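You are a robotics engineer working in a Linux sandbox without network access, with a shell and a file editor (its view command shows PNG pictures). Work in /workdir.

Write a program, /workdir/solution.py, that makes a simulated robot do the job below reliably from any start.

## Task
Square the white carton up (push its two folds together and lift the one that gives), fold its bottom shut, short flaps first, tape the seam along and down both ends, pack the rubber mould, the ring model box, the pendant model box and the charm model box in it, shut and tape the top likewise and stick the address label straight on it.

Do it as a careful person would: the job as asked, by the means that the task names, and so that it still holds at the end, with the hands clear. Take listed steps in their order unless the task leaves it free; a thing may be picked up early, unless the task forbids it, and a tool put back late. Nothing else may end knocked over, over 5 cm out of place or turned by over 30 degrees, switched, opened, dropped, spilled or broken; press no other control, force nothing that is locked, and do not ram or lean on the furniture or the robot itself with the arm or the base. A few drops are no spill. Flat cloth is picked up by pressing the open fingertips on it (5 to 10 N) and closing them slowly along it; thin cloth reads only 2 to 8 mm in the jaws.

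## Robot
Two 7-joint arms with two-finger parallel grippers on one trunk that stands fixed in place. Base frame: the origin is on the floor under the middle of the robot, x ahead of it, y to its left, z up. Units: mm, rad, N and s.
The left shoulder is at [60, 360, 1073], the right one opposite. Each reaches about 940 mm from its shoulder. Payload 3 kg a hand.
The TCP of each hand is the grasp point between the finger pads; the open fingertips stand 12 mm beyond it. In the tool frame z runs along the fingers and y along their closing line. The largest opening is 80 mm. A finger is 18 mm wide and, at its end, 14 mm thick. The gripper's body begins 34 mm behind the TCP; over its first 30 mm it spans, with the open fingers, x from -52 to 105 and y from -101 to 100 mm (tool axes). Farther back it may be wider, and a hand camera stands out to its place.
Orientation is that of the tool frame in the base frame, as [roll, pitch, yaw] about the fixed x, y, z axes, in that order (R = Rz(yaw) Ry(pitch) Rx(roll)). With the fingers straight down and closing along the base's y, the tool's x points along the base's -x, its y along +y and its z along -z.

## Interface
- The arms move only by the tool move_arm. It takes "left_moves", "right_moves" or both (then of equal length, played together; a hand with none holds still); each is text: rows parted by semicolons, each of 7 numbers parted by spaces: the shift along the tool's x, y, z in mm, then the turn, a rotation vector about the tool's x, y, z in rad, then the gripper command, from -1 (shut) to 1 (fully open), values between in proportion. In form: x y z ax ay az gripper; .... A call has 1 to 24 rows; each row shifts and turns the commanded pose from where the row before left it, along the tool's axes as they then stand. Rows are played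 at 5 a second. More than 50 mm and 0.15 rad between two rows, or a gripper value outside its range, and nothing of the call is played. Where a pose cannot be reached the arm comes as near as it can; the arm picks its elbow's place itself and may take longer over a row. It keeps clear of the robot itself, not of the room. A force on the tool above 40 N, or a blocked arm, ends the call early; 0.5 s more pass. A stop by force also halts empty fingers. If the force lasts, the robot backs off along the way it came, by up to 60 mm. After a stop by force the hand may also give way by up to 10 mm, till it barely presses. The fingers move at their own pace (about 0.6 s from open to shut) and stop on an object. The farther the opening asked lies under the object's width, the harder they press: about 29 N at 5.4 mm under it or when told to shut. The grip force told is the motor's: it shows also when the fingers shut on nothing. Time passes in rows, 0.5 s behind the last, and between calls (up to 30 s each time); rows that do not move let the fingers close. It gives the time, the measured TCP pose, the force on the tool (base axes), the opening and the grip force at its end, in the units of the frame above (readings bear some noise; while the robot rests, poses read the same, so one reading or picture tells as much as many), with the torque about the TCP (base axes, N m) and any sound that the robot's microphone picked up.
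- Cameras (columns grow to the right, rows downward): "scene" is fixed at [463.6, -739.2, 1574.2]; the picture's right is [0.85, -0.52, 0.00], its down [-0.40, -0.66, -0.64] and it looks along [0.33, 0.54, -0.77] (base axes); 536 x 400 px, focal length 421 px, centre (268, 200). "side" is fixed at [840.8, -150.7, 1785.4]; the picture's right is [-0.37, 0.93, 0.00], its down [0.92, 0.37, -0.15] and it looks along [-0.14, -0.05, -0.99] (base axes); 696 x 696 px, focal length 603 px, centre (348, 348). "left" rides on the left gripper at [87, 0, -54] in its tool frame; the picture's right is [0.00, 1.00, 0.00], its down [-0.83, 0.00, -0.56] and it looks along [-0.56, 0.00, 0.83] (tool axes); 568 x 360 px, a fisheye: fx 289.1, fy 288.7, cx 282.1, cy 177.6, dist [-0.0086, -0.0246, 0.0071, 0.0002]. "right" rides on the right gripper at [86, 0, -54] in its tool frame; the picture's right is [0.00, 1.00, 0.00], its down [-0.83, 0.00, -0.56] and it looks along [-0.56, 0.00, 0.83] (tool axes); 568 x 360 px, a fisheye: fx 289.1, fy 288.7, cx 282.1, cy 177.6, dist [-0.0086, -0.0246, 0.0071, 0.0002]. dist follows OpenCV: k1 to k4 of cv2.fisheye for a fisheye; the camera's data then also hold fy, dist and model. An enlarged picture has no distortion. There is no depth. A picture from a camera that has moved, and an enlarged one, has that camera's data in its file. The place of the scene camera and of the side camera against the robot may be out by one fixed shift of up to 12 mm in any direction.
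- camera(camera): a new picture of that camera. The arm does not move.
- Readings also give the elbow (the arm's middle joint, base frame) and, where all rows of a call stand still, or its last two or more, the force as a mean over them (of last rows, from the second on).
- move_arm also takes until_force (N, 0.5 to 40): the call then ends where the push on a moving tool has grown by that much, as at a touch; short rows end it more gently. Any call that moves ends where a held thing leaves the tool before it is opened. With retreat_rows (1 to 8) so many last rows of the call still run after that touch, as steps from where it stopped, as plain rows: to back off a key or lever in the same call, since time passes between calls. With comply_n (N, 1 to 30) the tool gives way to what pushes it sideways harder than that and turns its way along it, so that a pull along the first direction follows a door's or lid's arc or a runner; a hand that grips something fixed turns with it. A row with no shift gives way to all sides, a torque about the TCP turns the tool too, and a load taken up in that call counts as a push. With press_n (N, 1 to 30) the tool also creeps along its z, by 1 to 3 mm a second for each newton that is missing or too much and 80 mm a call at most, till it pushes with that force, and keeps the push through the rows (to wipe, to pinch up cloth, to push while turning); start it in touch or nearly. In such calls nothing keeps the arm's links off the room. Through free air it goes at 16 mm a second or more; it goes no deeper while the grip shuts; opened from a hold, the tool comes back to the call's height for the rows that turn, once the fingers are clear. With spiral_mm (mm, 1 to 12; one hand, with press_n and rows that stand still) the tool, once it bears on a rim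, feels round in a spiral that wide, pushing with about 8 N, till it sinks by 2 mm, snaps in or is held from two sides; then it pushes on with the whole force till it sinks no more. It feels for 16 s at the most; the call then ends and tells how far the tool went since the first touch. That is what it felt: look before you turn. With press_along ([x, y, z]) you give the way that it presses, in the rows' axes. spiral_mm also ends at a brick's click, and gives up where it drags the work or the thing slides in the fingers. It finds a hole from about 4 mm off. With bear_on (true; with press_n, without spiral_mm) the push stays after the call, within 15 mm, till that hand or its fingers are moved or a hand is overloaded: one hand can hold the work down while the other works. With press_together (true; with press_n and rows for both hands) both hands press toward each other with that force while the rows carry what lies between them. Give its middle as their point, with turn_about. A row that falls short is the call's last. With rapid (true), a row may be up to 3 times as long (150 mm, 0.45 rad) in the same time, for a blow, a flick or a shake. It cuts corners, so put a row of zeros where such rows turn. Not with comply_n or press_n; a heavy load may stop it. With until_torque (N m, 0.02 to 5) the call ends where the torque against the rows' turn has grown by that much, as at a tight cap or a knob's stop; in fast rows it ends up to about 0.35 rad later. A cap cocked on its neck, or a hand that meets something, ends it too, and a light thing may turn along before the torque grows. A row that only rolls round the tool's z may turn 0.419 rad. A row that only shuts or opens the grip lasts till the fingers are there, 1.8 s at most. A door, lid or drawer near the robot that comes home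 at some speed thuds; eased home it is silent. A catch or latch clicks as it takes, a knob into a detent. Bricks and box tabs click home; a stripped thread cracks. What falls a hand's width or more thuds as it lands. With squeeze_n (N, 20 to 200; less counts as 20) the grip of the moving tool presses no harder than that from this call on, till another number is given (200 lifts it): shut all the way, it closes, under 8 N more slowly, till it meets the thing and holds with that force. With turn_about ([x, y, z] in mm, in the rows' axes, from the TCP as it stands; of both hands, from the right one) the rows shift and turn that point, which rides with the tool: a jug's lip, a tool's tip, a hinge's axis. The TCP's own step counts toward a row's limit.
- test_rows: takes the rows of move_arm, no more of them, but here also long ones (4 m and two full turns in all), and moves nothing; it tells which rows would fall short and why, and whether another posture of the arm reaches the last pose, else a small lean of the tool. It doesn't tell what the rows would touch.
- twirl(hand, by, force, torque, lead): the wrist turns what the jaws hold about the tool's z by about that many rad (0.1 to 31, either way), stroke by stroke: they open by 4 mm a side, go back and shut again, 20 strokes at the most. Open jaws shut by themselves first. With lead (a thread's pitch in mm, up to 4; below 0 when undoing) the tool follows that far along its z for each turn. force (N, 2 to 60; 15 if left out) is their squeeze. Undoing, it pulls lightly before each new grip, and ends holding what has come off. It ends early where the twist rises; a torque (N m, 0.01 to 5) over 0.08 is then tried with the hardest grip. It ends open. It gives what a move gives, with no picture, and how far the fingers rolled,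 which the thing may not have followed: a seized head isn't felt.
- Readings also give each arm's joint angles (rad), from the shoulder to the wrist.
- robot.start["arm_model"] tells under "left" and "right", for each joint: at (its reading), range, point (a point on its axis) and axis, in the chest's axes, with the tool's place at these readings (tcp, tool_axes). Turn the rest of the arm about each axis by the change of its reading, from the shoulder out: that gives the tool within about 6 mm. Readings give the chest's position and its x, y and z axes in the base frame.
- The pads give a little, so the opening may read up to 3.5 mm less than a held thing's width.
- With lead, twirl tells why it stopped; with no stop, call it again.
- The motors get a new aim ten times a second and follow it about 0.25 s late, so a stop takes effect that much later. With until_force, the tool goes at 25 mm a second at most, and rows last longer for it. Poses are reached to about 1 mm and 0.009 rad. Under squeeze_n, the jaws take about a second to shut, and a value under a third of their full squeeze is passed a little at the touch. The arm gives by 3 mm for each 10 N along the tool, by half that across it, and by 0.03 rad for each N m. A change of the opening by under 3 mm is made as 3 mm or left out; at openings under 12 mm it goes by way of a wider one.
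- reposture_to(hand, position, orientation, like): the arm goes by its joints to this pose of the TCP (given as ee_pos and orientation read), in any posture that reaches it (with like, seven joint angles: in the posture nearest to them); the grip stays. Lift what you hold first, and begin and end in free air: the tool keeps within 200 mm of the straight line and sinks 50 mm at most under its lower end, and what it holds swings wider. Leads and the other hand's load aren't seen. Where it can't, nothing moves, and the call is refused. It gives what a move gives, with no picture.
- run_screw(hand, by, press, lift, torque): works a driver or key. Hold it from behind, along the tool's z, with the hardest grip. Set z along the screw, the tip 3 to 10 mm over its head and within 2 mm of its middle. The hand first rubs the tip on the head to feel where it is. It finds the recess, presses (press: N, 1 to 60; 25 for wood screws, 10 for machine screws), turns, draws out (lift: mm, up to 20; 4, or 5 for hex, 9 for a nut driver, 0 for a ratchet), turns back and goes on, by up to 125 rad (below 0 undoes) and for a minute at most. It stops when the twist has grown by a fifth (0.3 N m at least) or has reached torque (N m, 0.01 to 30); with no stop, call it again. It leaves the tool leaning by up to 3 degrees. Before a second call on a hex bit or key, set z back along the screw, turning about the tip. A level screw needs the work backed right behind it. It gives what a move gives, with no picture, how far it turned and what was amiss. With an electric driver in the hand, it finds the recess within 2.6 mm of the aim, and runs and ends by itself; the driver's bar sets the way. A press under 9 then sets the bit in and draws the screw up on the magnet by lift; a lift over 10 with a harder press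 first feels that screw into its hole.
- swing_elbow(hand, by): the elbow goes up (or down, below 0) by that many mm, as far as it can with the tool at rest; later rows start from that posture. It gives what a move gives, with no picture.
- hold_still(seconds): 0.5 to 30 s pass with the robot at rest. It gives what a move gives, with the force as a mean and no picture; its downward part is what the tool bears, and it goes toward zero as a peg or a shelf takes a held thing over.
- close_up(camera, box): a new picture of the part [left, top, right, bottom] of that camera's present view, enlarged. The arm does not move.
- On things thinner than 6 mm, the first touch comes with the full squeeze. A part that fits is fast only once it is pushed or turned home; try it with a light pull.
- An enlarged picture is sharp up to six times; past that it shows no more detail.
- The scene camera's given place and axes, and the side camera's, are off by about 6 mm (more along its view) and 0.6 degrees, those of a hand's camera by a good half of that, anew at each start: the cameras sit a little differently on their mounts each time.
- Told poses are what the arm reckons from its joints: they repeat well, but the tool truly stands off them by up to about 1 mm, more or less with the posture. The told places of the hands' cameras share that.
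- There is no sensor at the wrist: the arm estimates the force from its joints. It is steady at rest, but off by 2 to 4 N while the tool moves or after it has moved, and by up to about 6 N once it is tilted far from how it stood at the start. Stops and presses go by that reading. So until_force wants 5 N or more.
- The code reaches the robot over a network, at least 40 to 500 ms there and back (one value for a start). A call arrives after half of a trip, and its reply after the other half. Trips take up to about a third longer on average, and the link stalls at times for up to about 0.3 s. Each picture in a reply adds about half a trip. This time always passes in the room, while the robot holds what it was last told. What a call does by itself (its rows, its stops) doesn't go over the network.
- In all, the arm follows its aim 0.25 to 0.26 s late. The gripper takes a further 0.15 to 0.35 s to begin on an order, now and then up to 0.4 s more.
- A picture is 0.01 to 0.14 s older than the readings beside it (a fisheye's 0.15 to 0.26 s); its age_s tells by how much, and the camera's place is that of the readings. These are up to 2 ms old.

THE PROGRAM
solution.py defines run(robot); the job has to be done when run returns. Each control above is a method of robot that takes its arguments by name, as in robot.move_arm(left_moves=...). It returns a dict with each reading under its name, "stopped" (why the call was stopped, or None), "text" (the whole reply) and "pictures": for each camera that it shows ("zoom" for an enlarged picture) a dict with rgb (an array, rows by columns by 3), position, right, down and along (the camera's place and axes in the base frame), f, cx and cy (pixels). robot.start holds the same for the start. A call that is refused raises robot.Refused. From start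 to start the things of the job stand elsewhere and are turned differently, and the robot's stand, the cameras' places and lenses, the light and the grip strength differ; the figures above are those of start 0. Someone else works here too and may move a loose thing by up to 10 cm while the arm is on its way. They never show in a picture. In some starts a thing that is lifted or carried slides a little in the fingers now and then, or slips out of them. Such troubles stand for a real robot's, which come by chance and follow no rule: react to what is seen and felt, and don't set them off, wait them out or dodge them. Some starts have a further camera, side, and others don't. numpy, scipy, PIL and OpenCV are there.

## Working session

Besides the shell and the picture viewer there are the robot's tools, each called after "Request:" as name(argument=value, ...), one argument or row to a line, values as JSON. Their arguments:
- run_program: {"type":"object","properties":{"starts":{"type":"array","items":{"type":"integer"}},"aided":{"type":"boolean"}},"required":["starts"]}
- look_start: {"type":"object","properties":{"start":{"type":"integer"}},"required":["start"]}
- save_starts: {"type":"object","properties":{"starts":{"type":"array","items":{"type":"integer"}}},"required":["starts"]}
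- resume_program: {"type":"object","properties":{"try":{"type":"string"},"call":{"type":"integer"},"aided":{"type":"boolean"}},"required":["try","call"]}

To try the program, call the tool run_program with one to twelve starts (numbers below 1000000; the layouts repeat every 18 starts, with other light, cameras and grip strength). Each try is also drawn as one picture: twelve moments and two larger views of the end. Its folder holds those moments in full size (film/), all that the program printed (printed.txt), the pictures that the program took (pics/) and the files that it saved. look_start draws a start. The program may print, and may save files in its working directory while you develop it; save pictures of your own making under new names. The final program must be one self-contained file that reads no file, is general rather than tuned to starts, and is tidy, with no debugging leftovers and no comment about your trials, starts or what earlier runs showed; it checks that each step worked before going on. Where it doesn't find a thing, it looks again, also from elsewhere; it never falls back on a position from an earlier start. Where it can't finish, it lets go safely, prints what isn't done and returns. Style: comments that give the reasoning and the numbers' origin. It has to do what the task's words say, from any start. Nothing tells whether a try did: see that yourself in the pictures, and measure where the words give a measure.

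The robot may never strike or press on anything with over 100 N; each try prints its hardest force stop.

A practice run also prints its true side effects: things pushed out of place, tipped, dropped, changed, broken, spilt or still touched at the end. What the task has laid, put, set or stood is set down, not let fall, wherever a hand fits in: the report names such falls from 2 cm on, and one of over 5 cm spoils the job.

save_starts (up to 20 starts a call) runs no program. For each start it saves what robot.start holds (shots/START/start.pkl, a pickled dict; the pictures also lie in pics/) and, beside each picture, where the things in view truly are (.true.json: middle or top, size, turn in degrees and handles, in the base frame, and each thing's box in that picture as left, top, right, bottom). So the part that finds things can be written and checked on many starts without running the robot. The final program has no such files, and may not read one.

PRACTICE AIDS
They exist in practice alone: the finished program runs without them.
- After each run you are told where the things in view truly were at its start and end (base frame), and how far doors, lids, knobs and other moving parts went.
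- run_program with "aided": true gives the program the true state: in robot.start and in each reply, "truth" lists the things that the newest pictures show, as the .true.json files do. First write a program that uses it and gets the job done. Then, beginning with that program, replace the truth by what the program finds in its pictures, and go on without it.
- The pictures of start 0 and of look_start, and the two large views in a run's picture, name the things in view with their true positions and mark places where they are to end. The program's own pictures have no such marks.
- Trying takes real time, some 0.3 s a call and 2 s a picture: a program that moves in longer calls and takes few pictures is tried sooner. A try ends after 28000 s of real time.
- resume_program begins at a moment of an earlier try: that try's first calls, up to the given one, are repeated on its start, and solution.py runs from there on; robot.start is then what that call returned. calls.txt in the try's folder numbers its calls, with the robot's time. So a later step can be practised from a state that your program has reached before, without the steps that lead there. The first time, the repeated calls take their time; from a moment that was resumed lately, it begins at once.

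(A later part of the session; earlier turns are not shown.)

```bash
cd /workdir && wc -l src/*.py && cat src/a_geom.py src/b_arm.py
```

```text
  174 src/a_geom.py
  307 src/b_arm.py
  268 src/c_sight.py
  260 src/d_paths.py
  286 src/e_eyes.py
  135 src/f_sites.py
  540 src/g_job.py
 1970 total
from copy import copy

import cv2
import numpy as np
from scipy.ndimage import gaussian_filter1d
from scipy.optimize import least_squares
from scipy.spatial.transform import Rotation
from scipy.special import expit, softmax

X, Y, Z = np.eye(3)
HANDS = ("left", "right")
OTHER = {"left": "right", "right": "left"}


class Trouble(Exception):
    """A step did not do what it should."""


# ---------------------------------------------------------------- geometry
# Lengths are in mm and angles in degrees; only joint angles are in rad.

def vec(*values):
    return np.array(values, float)


def sin(angle):
    return np.sin(np.radians(angle))


def cos(angle):
    return np.cos(np.radians(angle))


def norm(v):
    return np.linalg.norm(v, axis=-1)


def unit(v):
    return v / (norm(v)[..., None] + 1e-12)


def heading(v):
    return np.degrees(np.arctan2(v[1], v[0]))


def wrap(angle, period=360):
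    return (angle + period / 2) % period - period / 2


def turn(axis, angle):
    return Rotation.from_rotvec(unit(axis) * np.radians(angle)).as_matrix()


def rotvec(R):
    return Rotation.from_matrix(R).as_rotvec()


def axes(z, y):
    """Tool axes with the fingers along z and their closing line along y."""
    return np.column_stack([np.cross(y, z), y, z])


def lean(toward, tilt):
    """Fingers down, then tilted toward a level direction, closing across it.

    The hand camera trails; a negative tilt with the opposite direction puts it ahead.
    """
    return axes(toward * sin(tilt) - Z * cos(tilt), np.cross(Z, toward))


class Pose:
    """A frame. pose @ other composes it with a frame, or maps points out of it."""

    def __init__(self, p, R=np.eye(3)):
        self.p, self.R = np.asarray(p, float), R

    def __matmul__(self, other):
        if isinstance(other, Pose):
            return Pose(self @ other.p, self.R @ other.R)
        if isinstance(other, list):
            return [self @ each for each in other]
        return other @ self.R.T + self.p

    def __add__(self, shift):
        return Pose(self.p + shift, self.R)

    def back(self, distance):
        """The same pose drawn back along its own z."""
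        return self + -distance * self.R[:, 2]

    def inverse(self):
        return Pose(-self.p @ self.R, self.R.T)

    def gap(self, other):
        """Distance (mm) and turn (rad) to another pose."""
        return vec(norm(other.p - self.p), norm(rotvec(self.R.T @ other.R)))

    def toward(self, other, share):
        part = Rotation.from_rotvec(share * rotvec(self.R.T @ other.R)).as_matrix()
        return Pose(self.p + share * (other.p - self.p), self.R @ part)

    @property
    def yaw(self):
        return heading(self.R[:, 0])


def spot(x, y, z, yaw=0.0):
    """The frame of a thing that stands upright."""
    return Pose(vec(x, y, z), turn(Z, yaw))


def stacked(poses):
    return np.array([pose.p for pose in poses]), np.array([pose.R for pose in poses])


def subdivide(paths, step, angle):
    """Cuts paths of equal length into equally many steps of at most so many mm and rad."""
    fine = [path[:1] for path in paths]
    for i in range(1, len(paths[0])):
        count = int(max(max(path[i - 1].gap(path[i]) / (step, angle)) for path in paths)) + 1
        for path, out in zip(paths, fine):
            out += [path[i - 1].toward(path[i], (k + 1) / count) for k in range(count)]
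    return fine


CORNERS = np.array([(x, y, z) for x in (0, 1) for y in (0, 1) for z in (0, 1)])
EDGES = np.array([(a, a | bit) for a in range(8) for bit in (1, 2, 4) if not a & bit])


def boxes(*spans):
    """A shape: the eight corners each of boxes given as x from, to, y from, to, z from, to."""
    return np.array([np.where(CORNERS, span[1::2], span[::2]) for span in spans], float)


def brick(length, width, height):
    return boxes((-length / 2, length / 2, -width / 2, width / 2, 0, height))


def disc(radius):
    """A twelve-sided plate, as six strips across it."""
    return np.vstack([spot(0, 0, -1, yaw) @ brick(2 * radius, 0.536 * radius, 1) for yaw in range(0, 180, 30)])


def filled(shape):
    """A shape as balls (centre and radius) of no size, at most 35 mm apart."""
    points = []
    for corners in shape:
        sides = corners[[4, 2, 1]] - corners[0]
        shares = np.meshgrid(*[np.linspace(0, 1, int(side / 35) + 2) for side in norm(sides)])
        points.append(corners[0] + np.reshape(shares, (3, -1)).T @ sides)
    return np.insert(np.vstack(points), 3, 0, axis=1)


def clearance(balls, shape):
    """Least gap between balls (..., n, 4) and the boxes of a shape."""
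    least = np.full(balls.shape[:-2], 1e3)
    for corners in shape:
        sides = corners[[4, 2, 1]] - corners[0]
        beyond = np.abs((balls[..., :3] - corners.mean(0)) @ unit(sides).T) - norm(sides) / 2
        away = norm(np.maximum(beyond, 0)) + np.minimum(beyond.max(-1), 0)
        least = np.minimum(least, (away - balls[..., 3]).min(-1, initial=1e3))
    return least


def distances(points, shape):
    return clearance(np.insert(points, 3, 0, axis=-1)[..., None, :], shape)


def carried(p, R, balls):
    """Balls given in a frame, for each of several places (p, R) of that frame."""
    centres = balls[:, :3] @ np.swapaxes(R, -1, -2) + p[..., None, :]
    return np.concatenate([centres, np.broadcast_to(balls[:, 3:], centres.shape[:-1] + (1,))], -1)


# ---------------------------------------------------------------- the arms

# The gripper as balls in its tool frame, from its stated outline: palm, the palm's corners,
# the block on its back, camera, guiding grip, wrist, and the fingers half open.
HAND_BALLS = np.array(
    [(0, y, -68, 32) for y in (-70, -35, 0, 35, 70)]
    + [(0, y, z, 19) for y in (-86, 86) for z in (-51, -88)]
    + [(-36, 0, -58, 24), (92, 0, -63, 21), (-42, 42, -135, 25)]
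    + [(0, 0, z, 48) for z in (-125, -165, -205, -250)]
    + [(0, y, z, 10) for y in (-35, 35) for z in (2, -20)], float)
OPEN_HAND = np.vstack([HAND_BALLS[:-4], [(0, y * k, z, 10) for y, z in ((46, 4), (54, -20)) for k in (-1, 1)]])


def room_for(poses):
    """What a hand and its wrist take up at some poses, with a margin, as boxes."""
    return [pose @ boxes((-85, 85, -85, 85, -340, -40))[0] for pose in poses]


class Arm:
    """Kinematics of one arm, for many postures at once.

    The robot follows rows with the least joint motion, so a path is only as good as the
    posture it starts in. This model plays paths through in advance to choose that posture.
    """

    def __init__(self, start, hand):
        model = start["arm_model"][hand]
        chest = Pose(start["chest position"], np.array(start["chest axes"]).T)
        self.zero = np.array(model["at"])
        self.low, self.high = np.array(model["range"]).T
        self.points = chest @ np.array(model["point"])
        self.axes = unit(np.array(model["axis"]) @ chest.R.T)
        self.cross = np.array([np.cross(np.eye(3), axis) for axis in self.axes])
        tool_axes = Rotation.from_matrix(np.array(model["tool_axes"]).T).as_matrix()
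        self.tool = chest @ Pose(model["tcp"], tool_axes)
        self.shoulder = self.points[1]
        self.side = np.sign(self.shoulder[1])

    def forward(self, q):
        """Tool place and axes, joint points and joint axes for postures q (n, 7)."""
        R, shift = np.tile(np.eye(3), (len(q), 1, 1)), np.zeros((len(q), 3))
        points, joint_axes = np.empty((2, len(q), 7, 3))
        for i, cross in enumerate(self.cross):
            points[:, i], joint_axes[:, i] = R @ self.points[i] + shift, R @ self.axes[i]
            a = (q[:, i] - self.zero[i])[:, None, None]
            R = R @ (np.eye(3) + np.sin(a) * cross + (1 - np.cos(a)) * (cross @ cross))
            shift = points[:, i] - R @ self.points[i]
        return R @ self.tool.p + shift, R @ self.tool.R, points, joint_axes

    def follow(self, q, p, R, steps, stops=True):
        """Moves postures to tool poses by damped least squares; gives them with their ease.

        Ease is the least room, in rad or the like, before anything limits the arm.
        With stops, a joint halts 0.1 rad short of its end and the others take over.
        """
        free = np.ones(q.shape, bool)
        for _ in range(steps):
            at, turned, points, joint_axes = self.forward(q)
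            # Metres and rad, with a rad of the tool counted as 0.3 m.
            error = np.hstack([(p - at) / 1000, 0.3 * rotvec(R @ turned.transpose(0, 2, 1))])
            J = np.dstack([np.cross(joint_axes, at[:, None] - points) / 1000, 0.3 * joint_axes])
            J *= free[:, :, None]
            square = J.transpose(0, 2, 1) @ J + 1e-5 * np.eye(6)
            change = (J @ np.linalg.solve(square, error[:, :, None]))[:, :, 0]
            q = q + change * 0.4 / np.maximum(np.abs(change).max(1, keepdims=True), 0.4)
            if stops:
                free &= (q > self.low + 0.1) & (q < self.high - 0.1)
                q = np.clip(q, self.low + 0.1, self.high - 0.1)
        elbow = points[:, 3] - self.shoulder
        room = np.column_stack([
            np.minimum(q - self.low, self.high - q),
            q[:, 3] - 0.6,                                        # the elbow is straight at 0.47
            8 * np.sqrt(np.linalg.eigvalsh(square)[:, 0]) - 0.1,  # singular postures
            (elbow[:, 2] + 170) / 300,                            # elbow near the table
            (elbow[:, 1] * self.side + 240) / 300,                # elbow near the other arm
            np.where(norm(error) > 0.003, -1, 1)])
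        return q, room.min(1)

    def balls(self, q, load=None):
        """Hand, load, wrist housing, forearm and upper arm as balls, for postures q.

        The housing reaches 125 mm along the sixth joint's axis, toward the other arm.
        """
        p, R, points, joint_axes = self.forward(q)
        held = HAND_BALLS if load is None else np.vstack([HAND_BALLS, load])
        housing = points[:, 5:6] - self.side * joint_axes[:, 5:6] * vec(-20, 30, 80)[:, None]
        links = np.hstack([np.linspace(points[:, 5], points[:, 3], 6, axis=1)[:, 1:],
                           np.linspace(points[:, 2], points[:, 1], 4, axis=1)])
        return np.hstack([carried(p, R, held), np.insert(housing, 3, 49, axis=2), np.insert(links, 3, 60, axis=2)])

    def play(self, q, p, R, blocks, work):
        """Plays paths (one for each posture) through; gives the least ease along each.

        A gap of 50 mm between forearm and room counts as much as a rad at a joint.
        work is a further obstacle, given in the frame of each path's start.
        """
        ease = np.full(len(q), 1.0)
        for i in range(p.shape[1]):
            q, now = self.follow(q, p[:, i], R[:, i], 4)
            forearm = self.balls(q)[:, -12:-4]
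            gap = clearance(forearm, blocks)
            forearm[..., :3] = (forearm[..., :3] - p[:, :1]) @ R[:, 0]
            gap = np.minimum(gap, clearance(forearm, work))
            ease = np.minimum(ease, np.minimum(now, gap / 50))
        return ease

    def postures(self, paths, blocks, tries, like=None, work=()):
        """For each of several equally long paths, the best starting posture and its ease."""
        seeds = np.random.default_rng(0).uniform(
            [-1.5, -0.8, -1.5, 1, -2.5, 0, -3.4], [1.5, 1.4, 1.5, 2.8, 2.5, 3, 1.9], (tries, 7))
        if like is not None:
            seeds[0] = like
        p = np.repeat([[pose.p for pose in path] for path in paths], tries, axis=0)
        R = np.repeat([[pose.R for pose in path] for path in paths], tries, axis=0)
        q = self.follow(np.tile(seeds, (len(paths), 1)), p[:, 0], R[:, 0], 18, False)[0]
        middle = (self.low + self.high) / 2
        q, ease = self.follow(middle + wrap(q - middle, 2 * np.pi), p[:, 0], R[:, 0], 4)
        fit = ease > 0
        if fit.any():
            ease[fit] = self.play(q[fit], p[fit], R[fit], blocks, work)
        # Past 0.45 more ease buys nothing, so the shorter way there decides.
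        score = ease if like is None else np.minimum(ease, 0.45) - 0.02 * norm(q - like)
        best = score.reshape(-1, tries).argmax(1) + tries * np.arange(len(paths))
        return q[best], ease[best]


class Rig:
    """The two arms, commanded by poses in the base frame."""

    def __init__(self, robot):
        self.robot = robot
        self.arms = {hand: Arm(robot.start, hand) for hand in HANDS}
        self.reading = robot.start
        # Rows count from the commanded pose, which under load is not the measured one.
        self.aim = {hand: self.pose(hand) for hand in HANDS}
        self.jaws = {hand: self.opening(hand) for hand in HANDS}
        self.load = {hand: None for hand in HANDS}
        self.room = {}
        self.sounds = []

    def pose(self, hand):
        R = Rotation.from_euler("xyz", self.reading[hand + "_orientation"]).as_matrix()
        return Pose(self.reading[hand + "_ee_pos"], R)

    def force(self, hand):
        return vec(*self.reading[hand + "_force"])

    def opening(self, hand):
        return self.reading[hand + "_opening"]

    def joints(self, hand):
        return vec(*self.reading[hand + "_joint angles"])

    def obstacles(self, *ignored):
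        return [box for name, shape in self.room.items() if name not in ignored for box in shape]

    def note(self, reading):
        self.reading = reading
        if reading.get("heard"):
            self.sounds.append(str(reading["heard"]))

    def heard(self, sound):
        return any(sound in each for each in self.sounds)

    def row(self, hand, pose):
        change = self.aim[hand].inverse() @ pose
        self.aim[hand] = pose
        numbers = [*change.p, *rotvec(change.R), np.clip(self.jaws[hand] / 40 - 1, -1, 1)]
        return " ".join("%.4f" % number for number in numbers)

    def move(self, paths, step=40, angle=0.14, rest=0, **options):
        """Plays each hand's list of poses, together, at so many mm and rad a row.

        Tells whether a touch that was asked for (until_force) ended it.
        """
        fine = subdivide([[self.aim[hand]] + path for hand, path in paths.items()], step, angle)
        fine = [path[1:] + path[-1:] * rest for path in fine]
        for first in range(0, len(fine[0]), 24):
            rows = {hand + "_moves": ";".join(self.row(hand, pose) for pose in path[first:first + 24])
                    for hand, path in zip(paths, fine)}
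            self.note(self.robot.move_arm(**rows, **options))
            stop = self.reading["stopped"]
            short = [hand for hand in paths if hand + " hand out of" in self.reading["text"]]
            # A stop leaves both hands at their measured poses.
            for hand in (HANDS if stop else short):
                self.aim[hand] = self.pose(hand)
            if stop and "until_force" in options:
                return True
            if stop or short:
                raise Trouble(stop or "the %s arm did not reach its pose" % short[0])
        return False

    def go(self, hand, path, **options):
        return self.move({hand: path if isinstance(path, list) else [path]}, **options)

    def shift(self, hand, by, **options):
        return self.go(hand, self.aim[hand] + by, **options)

    def touch(self, hand, by, force=6):
        """Moves by at most so much, until the hand meets something; gives where it did."""
        if not self.shift(hand, by, step=2, until_force=force):
            raise Trouble("the %s hand did not feel what it went for" % hand)
        return self.pose(hand)

    def bear(self, hand, force, along=-Z, most=20):
        """Presses on, by so many mm at most, till the push has grown by about that force; gives the shift.

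        The arm gives 0.35 mm or more for each newton, so these steps don't overshoot.
        """
        start, idle = self.aim[hand].p, self.force(hand)
        while norm(self.aim[hand].p - start) < most:
            missing = force + (self.force(hand) - idle) @ along
            if missing < 0.2 * force:
                return self.aim[hand].p - start
            self.shift(hand, 0.35 * missing * along, step=2.5)
        raise Trouble("the %s hand found nothing to bear on" % hand)

    def grip(self, hand, opening, **options):
        if opening != self.jaws[hand]:
            self.jaws[hand] = opening
            self.shift(hand, 0, **options)

    def other_arm(self, hand):
        other = OTHER[hand]
        return self.arms[other].balls(self.joints(other)[None], self.load[other])

    def gaps(self, hand, q):
        """For postures q, the least room to spare; the robot wants 50 mm between its arms."""
        mine, theirs = self.arms[hand].balls(q, self.load[hand]), self.other_arm(hand)

        def between(a, b):
            a, b = a[:, :, None], b[:, None]
            return (norm(a[..., :3] - b[..., :3]) - a[..., 3] - b[..., 3]).min((1, 2))

        return np.min([clearance(mine, self.obstacles()), between(mine, theirs) - 50,
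                       between(mine[:, :-12], mine[:, -4:]) - 20], axis=0)

    def routes(self, hand, goal):
        """Joint paths to a posture, straight or by way of one other, best first."""
        arm, here = self.arms[hand], self.joints(hand)
        wanted = min(50, self.gaps(hand, np.array([here, goal])).min() - 5)
        spread = np.linspace(0, 0.9, 120)[:, None] * np.random.default_rng(0).normal(size=(120, 7))
        found = []
        for via in np.clip((here + goal) / 2 + spread, arm.low + 0.1, arm.high - 0.1):
            q = np.vstack([np.linspace(here, via, 16), np.linspace(via, goal, 16)])
            gap = self.gaps(hand, q).min()
            if gap >= wanted and via[3] > 0.7:
                yield [here, via, goal] if found else [here, goal]
            found.append((gap, via))
        gap, via = max(found, key=lambda each: each[0])
        if gap > min(15, wanted):
            yield [here, via, goal]

    def travel(self, hand, *paths, beside=()):
        """Goes through free air to the start of a path, in the posture that suits the path.

        Of several paths, the earlier the better, it takes one that comes easy; gives that path.
        The posture leaves room for the other hand at the poses beside.
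        """
        here = self.joints(hand)
        q, ease = self.arms[hand].postures(subdivide(paths, 50, 0.2), self.obstacles() + room_for(beside),
                                           max(24, 96 // len(paths)), here)
        ease = np.minimum(ease, self.gaps(hand, q) / 100)
        if ease.max() <= 0:
            raise Trouble("the %s arm cannot reach its work" % hand)
        score = np.minimum(ease, 0.3) - 0.02 * norm(q - here) - np.linspace(0, 0.2, len(paths))
        best = np.where(ease > 0, score, -np.inf).argmax()
        self.assume(hand, q[best])
        self.go(hand, paths[best][0])
        return paths[best]

    def assume(self, hand, goal):
        for _ in range(4):
            for route in self.routes(hand, goal):
                # The robot plans long joint moves by itself, in wide swings; hops of at most
                # 0.8 rad go straight, so they stay on the route that was checked.
                hops = [q for a, b in zip(route, route[1:])
                        for q in np.linspace(a, b, int(np.abs(b - a).max() / 0.8) + 2)[1:]]
                done = 0
                while done < len(hops) and self.hop(hand, hops[done]):
                    done += 1
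                if done == len(hops):
                    return
                if done:
                    break
        raise Trouble("the %s arm found no free way" % hand)

    def hop(self, hand, q):
        p, R = self.arms[hand].forward(q[None])[:2]
        try:
            self.note(self.robot.reposture_to(
                hand=hand, position=p[0].tolist(), like=q.tolist(),
                orientation=Rotation.from_matrix(R[0]).as_euler("xyz").tolist()))
        except self.robot.Refused:
            return False
        self.aim[hand] = self.pose(hand)
        if self.reading["stopped"]:
            raise Trouble(self.reading["stopped"])
        return True

    def park(self, hand):
        """Takes a hand up and aside, out of the other's way and view."""
        aside = Pose(vec(420, self.arms[hand].side * 500 - 120, 1180), lean(X, 0))
        if norm(self.aim[hand].p - aside.p) > 10:
            self.travel(hand, [aside])
```

```bash
cd /workdir && cat src/d_paths.py
```

```text
# ---------------------------------------------------------------- hand paths
# Each is given in the frame of the thing worked on, so that the same path serves to choose
# a place for the work and to do it. The squared carton's frame lies amid its walls, x along
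# its length (away from the robot), y to the left, z up.

LENGTH, WIDTH, BOARD, FLAP = 210, 150, 3.5, 76      # inside; the wall creases are inside, too
LONG_CREASE, SHORT_CREASE = 48, 44.5                # the flaps' creases, from the walls' middle
RIM = LONG_CREASE + FLAP                            # the edge of an upright long flap
LID = LONG_CREASE + BOARD / 2                       # the outside of a shut end
OUTER = vec(LENGTH / 2 + BOARD, WIDTH / 2 + BOARD)  # the outside of the walls
FLAT = LENGTH + WIDTH + 1                           # fold to fold, as delivered
FOLDED = 30                                         # a flap that rests farther in has been folded
TIP = 12                                            # fingertips beyond the TCP
SIDE = {"left": 1, "right": -1}


def fingertips(point, toward, tilt):
    """A leaning hand whose lowest fingertip edge (the tips are 18 wide) is at a height."""
    return Pose(point + 9 * abs(sin(tilt)) * Z, lean(toward, tilt)).back(TIP)


def before(grasp):
    """Short of a grasp, where the hand's camera sees the whole thing."""
    return grasp + 45 * grasp.R[:, 0] * (1, 1, 0) + 100 * Z


def dragging(height):
    """Ways to bear on the middle of the flat or shut carton. Only upright pads grip card."""
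    return [fingertips(height * Z, toward, 0) for toward in (Y, X, -Y, -X)]


def pinching(upper):
    """Ways to take the open carton by a long flap that is still upright, 15 mm below its edge."""
    return [Pose(vec(0, (2 - k) * (OUTER[1] - BOARD / 2), LONG_CREASE)
                 + (FLAP - 15) * vec(0, (k - 2) * sin(upper[k]), cos(upper[k])), lean(toward, 0))
            for toward in (X, -X) for k in (3, 1) if upper[k] < FOLDED]


SLIDE = 80      # the carton slides along as it opens, which leaves both hands room at its ends
OPENING = (0, 2, 8, 8.3, 8.6, 9, 10, 12, 14, 16, 20, *range(24, 91, 6))


def squaring(hand, angle):
    """A hand on its fold of the carton opened by an angle (frame: under the flat carton's middle).

    The right fingers lean, so that the fold rides on them and can turn. The squeeze of
    10 mm (20 N) makes the carton open rather than lift, and is eased once it has. From
    54 degrees on the wall bears on the block on the left hand's back instead; that hand
    rises a little faster than the wall, which would else wedge under it.
    """
    squeeze = np.interp(angle, [0, 2, 8, 9, 16, 40, 66, 90], [0, 3, 3, 10, 10, 3, 5, 3]) * X
    fold = (np.interp(angle, [20, 72], [0, SLIDE]) - FLAT / 2) * X
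    wall = X * cos(angle) + Z * sin(angle)
    proud = BOARD * sin(angle) * X
    if hand == "right":
        foot = vec(LENGTH + 7, 0, np.interp(angle, [0, 2, 20, 60], [15, 10, 10, 13]))
        return Pose(fold + foot + WIDTH * wall + proud - squeeze, lean(-X, -15))
    R = lean(X, np.clip((angle - 50) / 4, 0, 10))
    if angle < 54:
        return Pose(fold + vec(-9, 0, np.interp(angle, [36, 42, 48], [15, 16, 20])) + squeeze, R)
    return Pose(fold + 8 * Z + 66 * wall - proud + squeeze - R @ vec(-46, 0, -38), R)


def beside_fold(hand, height):
    return squaring(hand, 0) + vec(-12 * SIDE[hand], 0, height)


LYING = Pose(vec(SLIDE + (LENGTH - FLAT) / 2, 0, OUTER[1]), turn(X, 90))    # where squaring leaves it


def locking():
    """The left hand folds in the near short flap of the lying carton.

    The hand is nearly level, with the upper long flap between palm and camera, and turns
    toward the opening so that the palm stays off the wall's edge. The push of 4 N could swing
    the light carton round, so the fingertip also drags it down onto the bench.
    """
    path = []
    for angle in range(-20, 111, 10):
        R = turn(X, -90) @ lean(-turn(Z, np.clip(angle / 2, 15, 47)) @ X, -82)
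        corner = vec(-OUTER[0], 25 - angle / 10, SHORT_CREASE) + 48 * vec(sin(angle), 0, cos(angle))
        path.append(Pose(corner - R @ vec(0, -14, TIP), R))
    return [path[0].back(15) + 170 * Y, path[0].back(15)] + path


def rolled(carton, axis, angle, shape):
    """A carton's pose turned about a level axis through it, and resting on the bench again."""
    turned = Pose(carton.p, turn(axis, angle) @ carton.R)
    return turned + ((carton @ shape)[..., 2].min() - (turned @ shape)[..., 2].min()) * Z


def rolling(hand, carton, axis, angle, shape, grasp):
    """One of two level hands that take the carton between them and roll its top away.

    axis points to the left hand, grasp is that hand's point on the carton. The cameras start
    underneath, as only then the wrists have half a turn to go. The hands rock on their
    fingertips by 6 degrees to keep camera and wrist off the bench. 4.5 mm of squeeze a
    side make 9 N. Gives approach, carry and retreat.
    """
    inward, point = -SIDE[hand] * axis, carton.R @ grasp
    point = point - (point @ axis) * (axis + inward)
    grip = carton.inverse() @ Pose(carton.p + point, axes(inward, np.cross(Z, inward)))

    def hold(roll, lift, gap):
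        rocked = grip @ Pose(0 * Z, turn(Y, 6 * cos(roll)))
        return (rolled(carton, axis, roll, shape) @ rocked).back(TIP) + (lift * Z - gap * inward)

    return ([hold(0, 130, 45), hold(0, 0, 25), hold(0, 0, -4.5)],
            [hold(roll, 14, -4.5) for roll in range(0, angle + 1, 10)] + [hold(angle, 1, -4.5)],
            [hold(angle, 1, 25), hold(angle, 130, 45)])


def creasing(end, start=0):
    """The right hand folds a short flap (end: 1 far, -1 near) in from some angle to past level.

    Pushed on its face, a flap would slide the light carton away; so the pads bear on its
    edge and drag that round. The right long flap stands between palm and camera, and the
    camera's stalk over it limits the depth.
    """
    def at(angle, above):
        crease = vec(end * (OUTER[0] - BOARD / 2), -32, SHORT_CREASE)
        return fingertips(crease + FLAP * vec(-end * sin(angle), 0, cos(angle)) + above * Z, Y, -8)

    arc = [at(a, np.interp(a, [0, 50], [-6, -2])) for a in np.linspace(start, 103, 24)]
    return [at(start, 125 - FLAP * cos(start)), at(start, 8)] + arc + [at(90, 125)]


def holding_short_flaps(gap=0):
    """The open right hand keeps both short flaps down, leaving the left long flap room.

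    It comes down astride the gap between their edges, and follows the higher edge inward.
    """
    return [fingertips(vec(x * gap, y, SHORT_CREASE + z), Y, -8)
            for x, y, z in ((0, -32, 190), (1, -32, 95), (1, -34, 48), (-1.5, -38, 20), (-2, -42, -14))]


def folding(hand, start=0):
    """A hand drags the edge of the long flap on its side round by the ends of its pads.

    It presses by 7 mm, which makes 12 N. The left hand leans far, to leave the right one room;
    it nudges the carton by 5 mm, so that the edge is sure to lie amid its pads. Once the flap
    lies flat against the fingertips, their lower rim takes over. Gives approach, both halves
    of the fold, and the way back as the flap springs up.
    """
    inward, (tilt, nudge) = -SIDE[hand] * Y, (45, 5) if hand == "left" else (20, 1)

    def flap(angle):
        return Z * cos(angle) + inward * sin(angle)

    def at(angle, beyond, short=0):
        crease = LONG_CREASE * Z + (nudge - short - OUTER[1] + BOARD / 2) * inward
        rolled_on = np.interp(angle, [45, 90], [0, 1]) * Z - 9 * (flap(max(angle, 90 - tilt)) - flap(90 - tilt))
        return Pose(crease + (FLAP + 1 + beyond) * flap(angle) + rolled_on, lean(inward, tilt)).back(TIP + 1)

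    return ([at(-30, 125), at(start, 40, 20), at(start, 0, 4 * nudge), at(start, 0)],
            [at(a, -7) for a in np.linspace(start, 40, 10)], [at(a, -7) for a in range(45, 96, 5)],
            [at(a, -7) for a in range(90, 39, -10)] + [at(30, 45), at(-30, 125)])


def holding_long_flaps():
    """The left hand keeps both long flaps down at the near end, a pad on each."""
    return [fingertips(vec(-60, 0, LID + z), X, 12) for z in (115, 70, -6)]


def steadying():
    """The left hand gives way to the tape gun, then bears on the lid beside the seam."""
    return [fingertips(vec(-70, 0, LID + 70), X, 18), fingertips(vec(-60, 170, LID + 80), turn(Z, -40) @ X, 30)] + [
        fingertips(vec(-20, y, LID + z), -Y, 30) for y, z in ((130, 70), (55, 30), (55, 3))]


# The tape gun's frame lies at its roller, x from handle to nose, y toward the blade.
# The hand takes the handle as near the roller as it goes. A weak grip would let the nose sink,
# so the hand leans till its camera lies over the handle's end and stops that.
GUN_GRIP = Pose(vec(-184, 33, -3), lean(X, 14))
ROLLER = 12
FS = 50


def gun_at(x, z, swing):
    """The hand with the roller over the seam, the nose down, then swung toward the near end."""
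    nose = -Z * cos(swing) - X * sin(swing)
    return Pose(vec(x, 0, LID + z), np.column_stack([nose, np.cross(-Y, nose), -Y])) @ GUN_GRIP


def taping(onward):
    """The gun's way in parts: to the far wall, up it and onto the lid, along the seam in two
    stretches, round the near corner, down the near wall, the cut, and away.

    On the far wall the gun pries the jaws apart at 6 N, so a deep and growing press keeps
    just that force. At the corners the roller eases off, lest it catch on the edges. For
    the cut the gun swings back till its blade meets the wall. The hand comes back by 540 mm
    in all, nearly its whole reach, so between the stretches the carton may slide onward.
    """
    wall = OUTER[0] + ROLLER
    return [[gun_at(*k) + (i > 2) * onward * X for k in part] for i, part in enumerate((
        ((wall + 20, 110, 25), (wall + 15, 30, FS), (wall + 12, -55, FS)),
        ((wall - 13, -55, FS), (wall - 18, -8, FS), (wall - 12, 4, FS - 5), (112, 12, 34), (100, 10, 25), (90, 9, 20)),
        ((40, 9, 15),),
        ((40, 9, 15), (-20, 9, 0), (-100, 9, -15)),
        ((-108, 10, -18), (-117, 8, -42), (-wall, 0, -62), (-wall - 1, -10, -70)),
        ((1 - wall, -58, -70),),
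        [(-wall - out, -58, swing) for out, swing in ((1, -45), (1, -41), (1, -38), (2, -35), (5, -34), (8, -34))],
        ((-wall - 25, -58, -35), (-wall - 25, 70, -20))))]


# The hand fits into the carton only at its middle, palm along it, and leaning so far that the
# camera tucks in under the wrist. Then it is 146 mm wide, with the TCP 21 mm from a long wall.
# Any deeper than DEEPEST the wrist would wedge against the other long flap.
STOOP, INSET, DEEPEST = 32, 21, -4
FLOOR = BOARD / 2 - LONG_CREASE


def holds(name, to_pack):
    """The ways to take one of the goods, the roomiest for the jaws first.

    To pack it, the leaning hand takes it by its very top, so that it will clear the wall by
    5 mm. The flat mould is held so that it dips, as it would else not reach the floor.
    """
    size = np.ptp(GOODS[name].shape, (0, 1))
    ways = [(toward, abs(size @ toward) / 2) for toward in (X, -X, Y, -Y)]
    if to_pack:
        dip = 16 if size[2] < 25 else 2
        inset = INSET - 5 - size[2] * sin(dip)
        return [Pose((half - inset) * toward + (size + 3) * Z, lean(toward, STOOP - dip)) for toward, half in ways]
    return [Pose(k * (half - 12) * toward + (size - 5) * Z, lean(toward, 0))
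            for pair in (ways[:2], ways[2:]) for k in (0, -1, 1) for toward, half in pair]


def packing(side, height):
    """The hand goes down along a long wall (1: left, -1: right) to a height over the floor.

    It sidesteps, so that load, camera and block each pass the flaps' edges with room to spare.
    """
    way = ((-7, RIM + 90), (-7, RIM + 45), (-7, RIM + 17), (5, RIM + 11), (5, RIM - 2), (-5, RIM - 45),
           (-5, RIM - 68), (-3, RIM - 85), (-3, max(FLOOR + height, DEEPEST)))
    return [Pose(vec(0, side * (WIDTH / 2 - INSET + y), z), lean(side * Y, STOOP)) for y, z in way]


def holding_label(slope, above, ahead=0):
    """The left hand with the label's free end (label's frame; x away from that end).

    The first 38 mm stay straight in the jaws, sloping down to where the label bends.
    """
    R = axes(X * cos(slope) - Z * sin(slope), X * sin(slope) + Z * cos(slope))
    return Pose(vec(ahead - 19, 0, above), R).back(31)


def labelling():
    """The label's drooping end lands first and stays put while the rest comes down on the lid.
    Gives that way, and the way on which the jaws then slip off the glue."""
    return [[holding_label(*k) for k in part] for part in (
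        ((30, 140, 15), (30, 70, 15), (30, 50, 15), (33, 35, 6), (38, 20, 0), (45, 4, -3)),
        ((45, 9, -18), (45, 11, -40)))]


def dabbing(x, tilt=0):
    """The right hand comes down onto the label; leaning, it leaves the left one room."""
    return [fingertips(vec(x + (z - 4) * sin(tilt), 0, z), -X, tilt) for z in (90, 4)]
```

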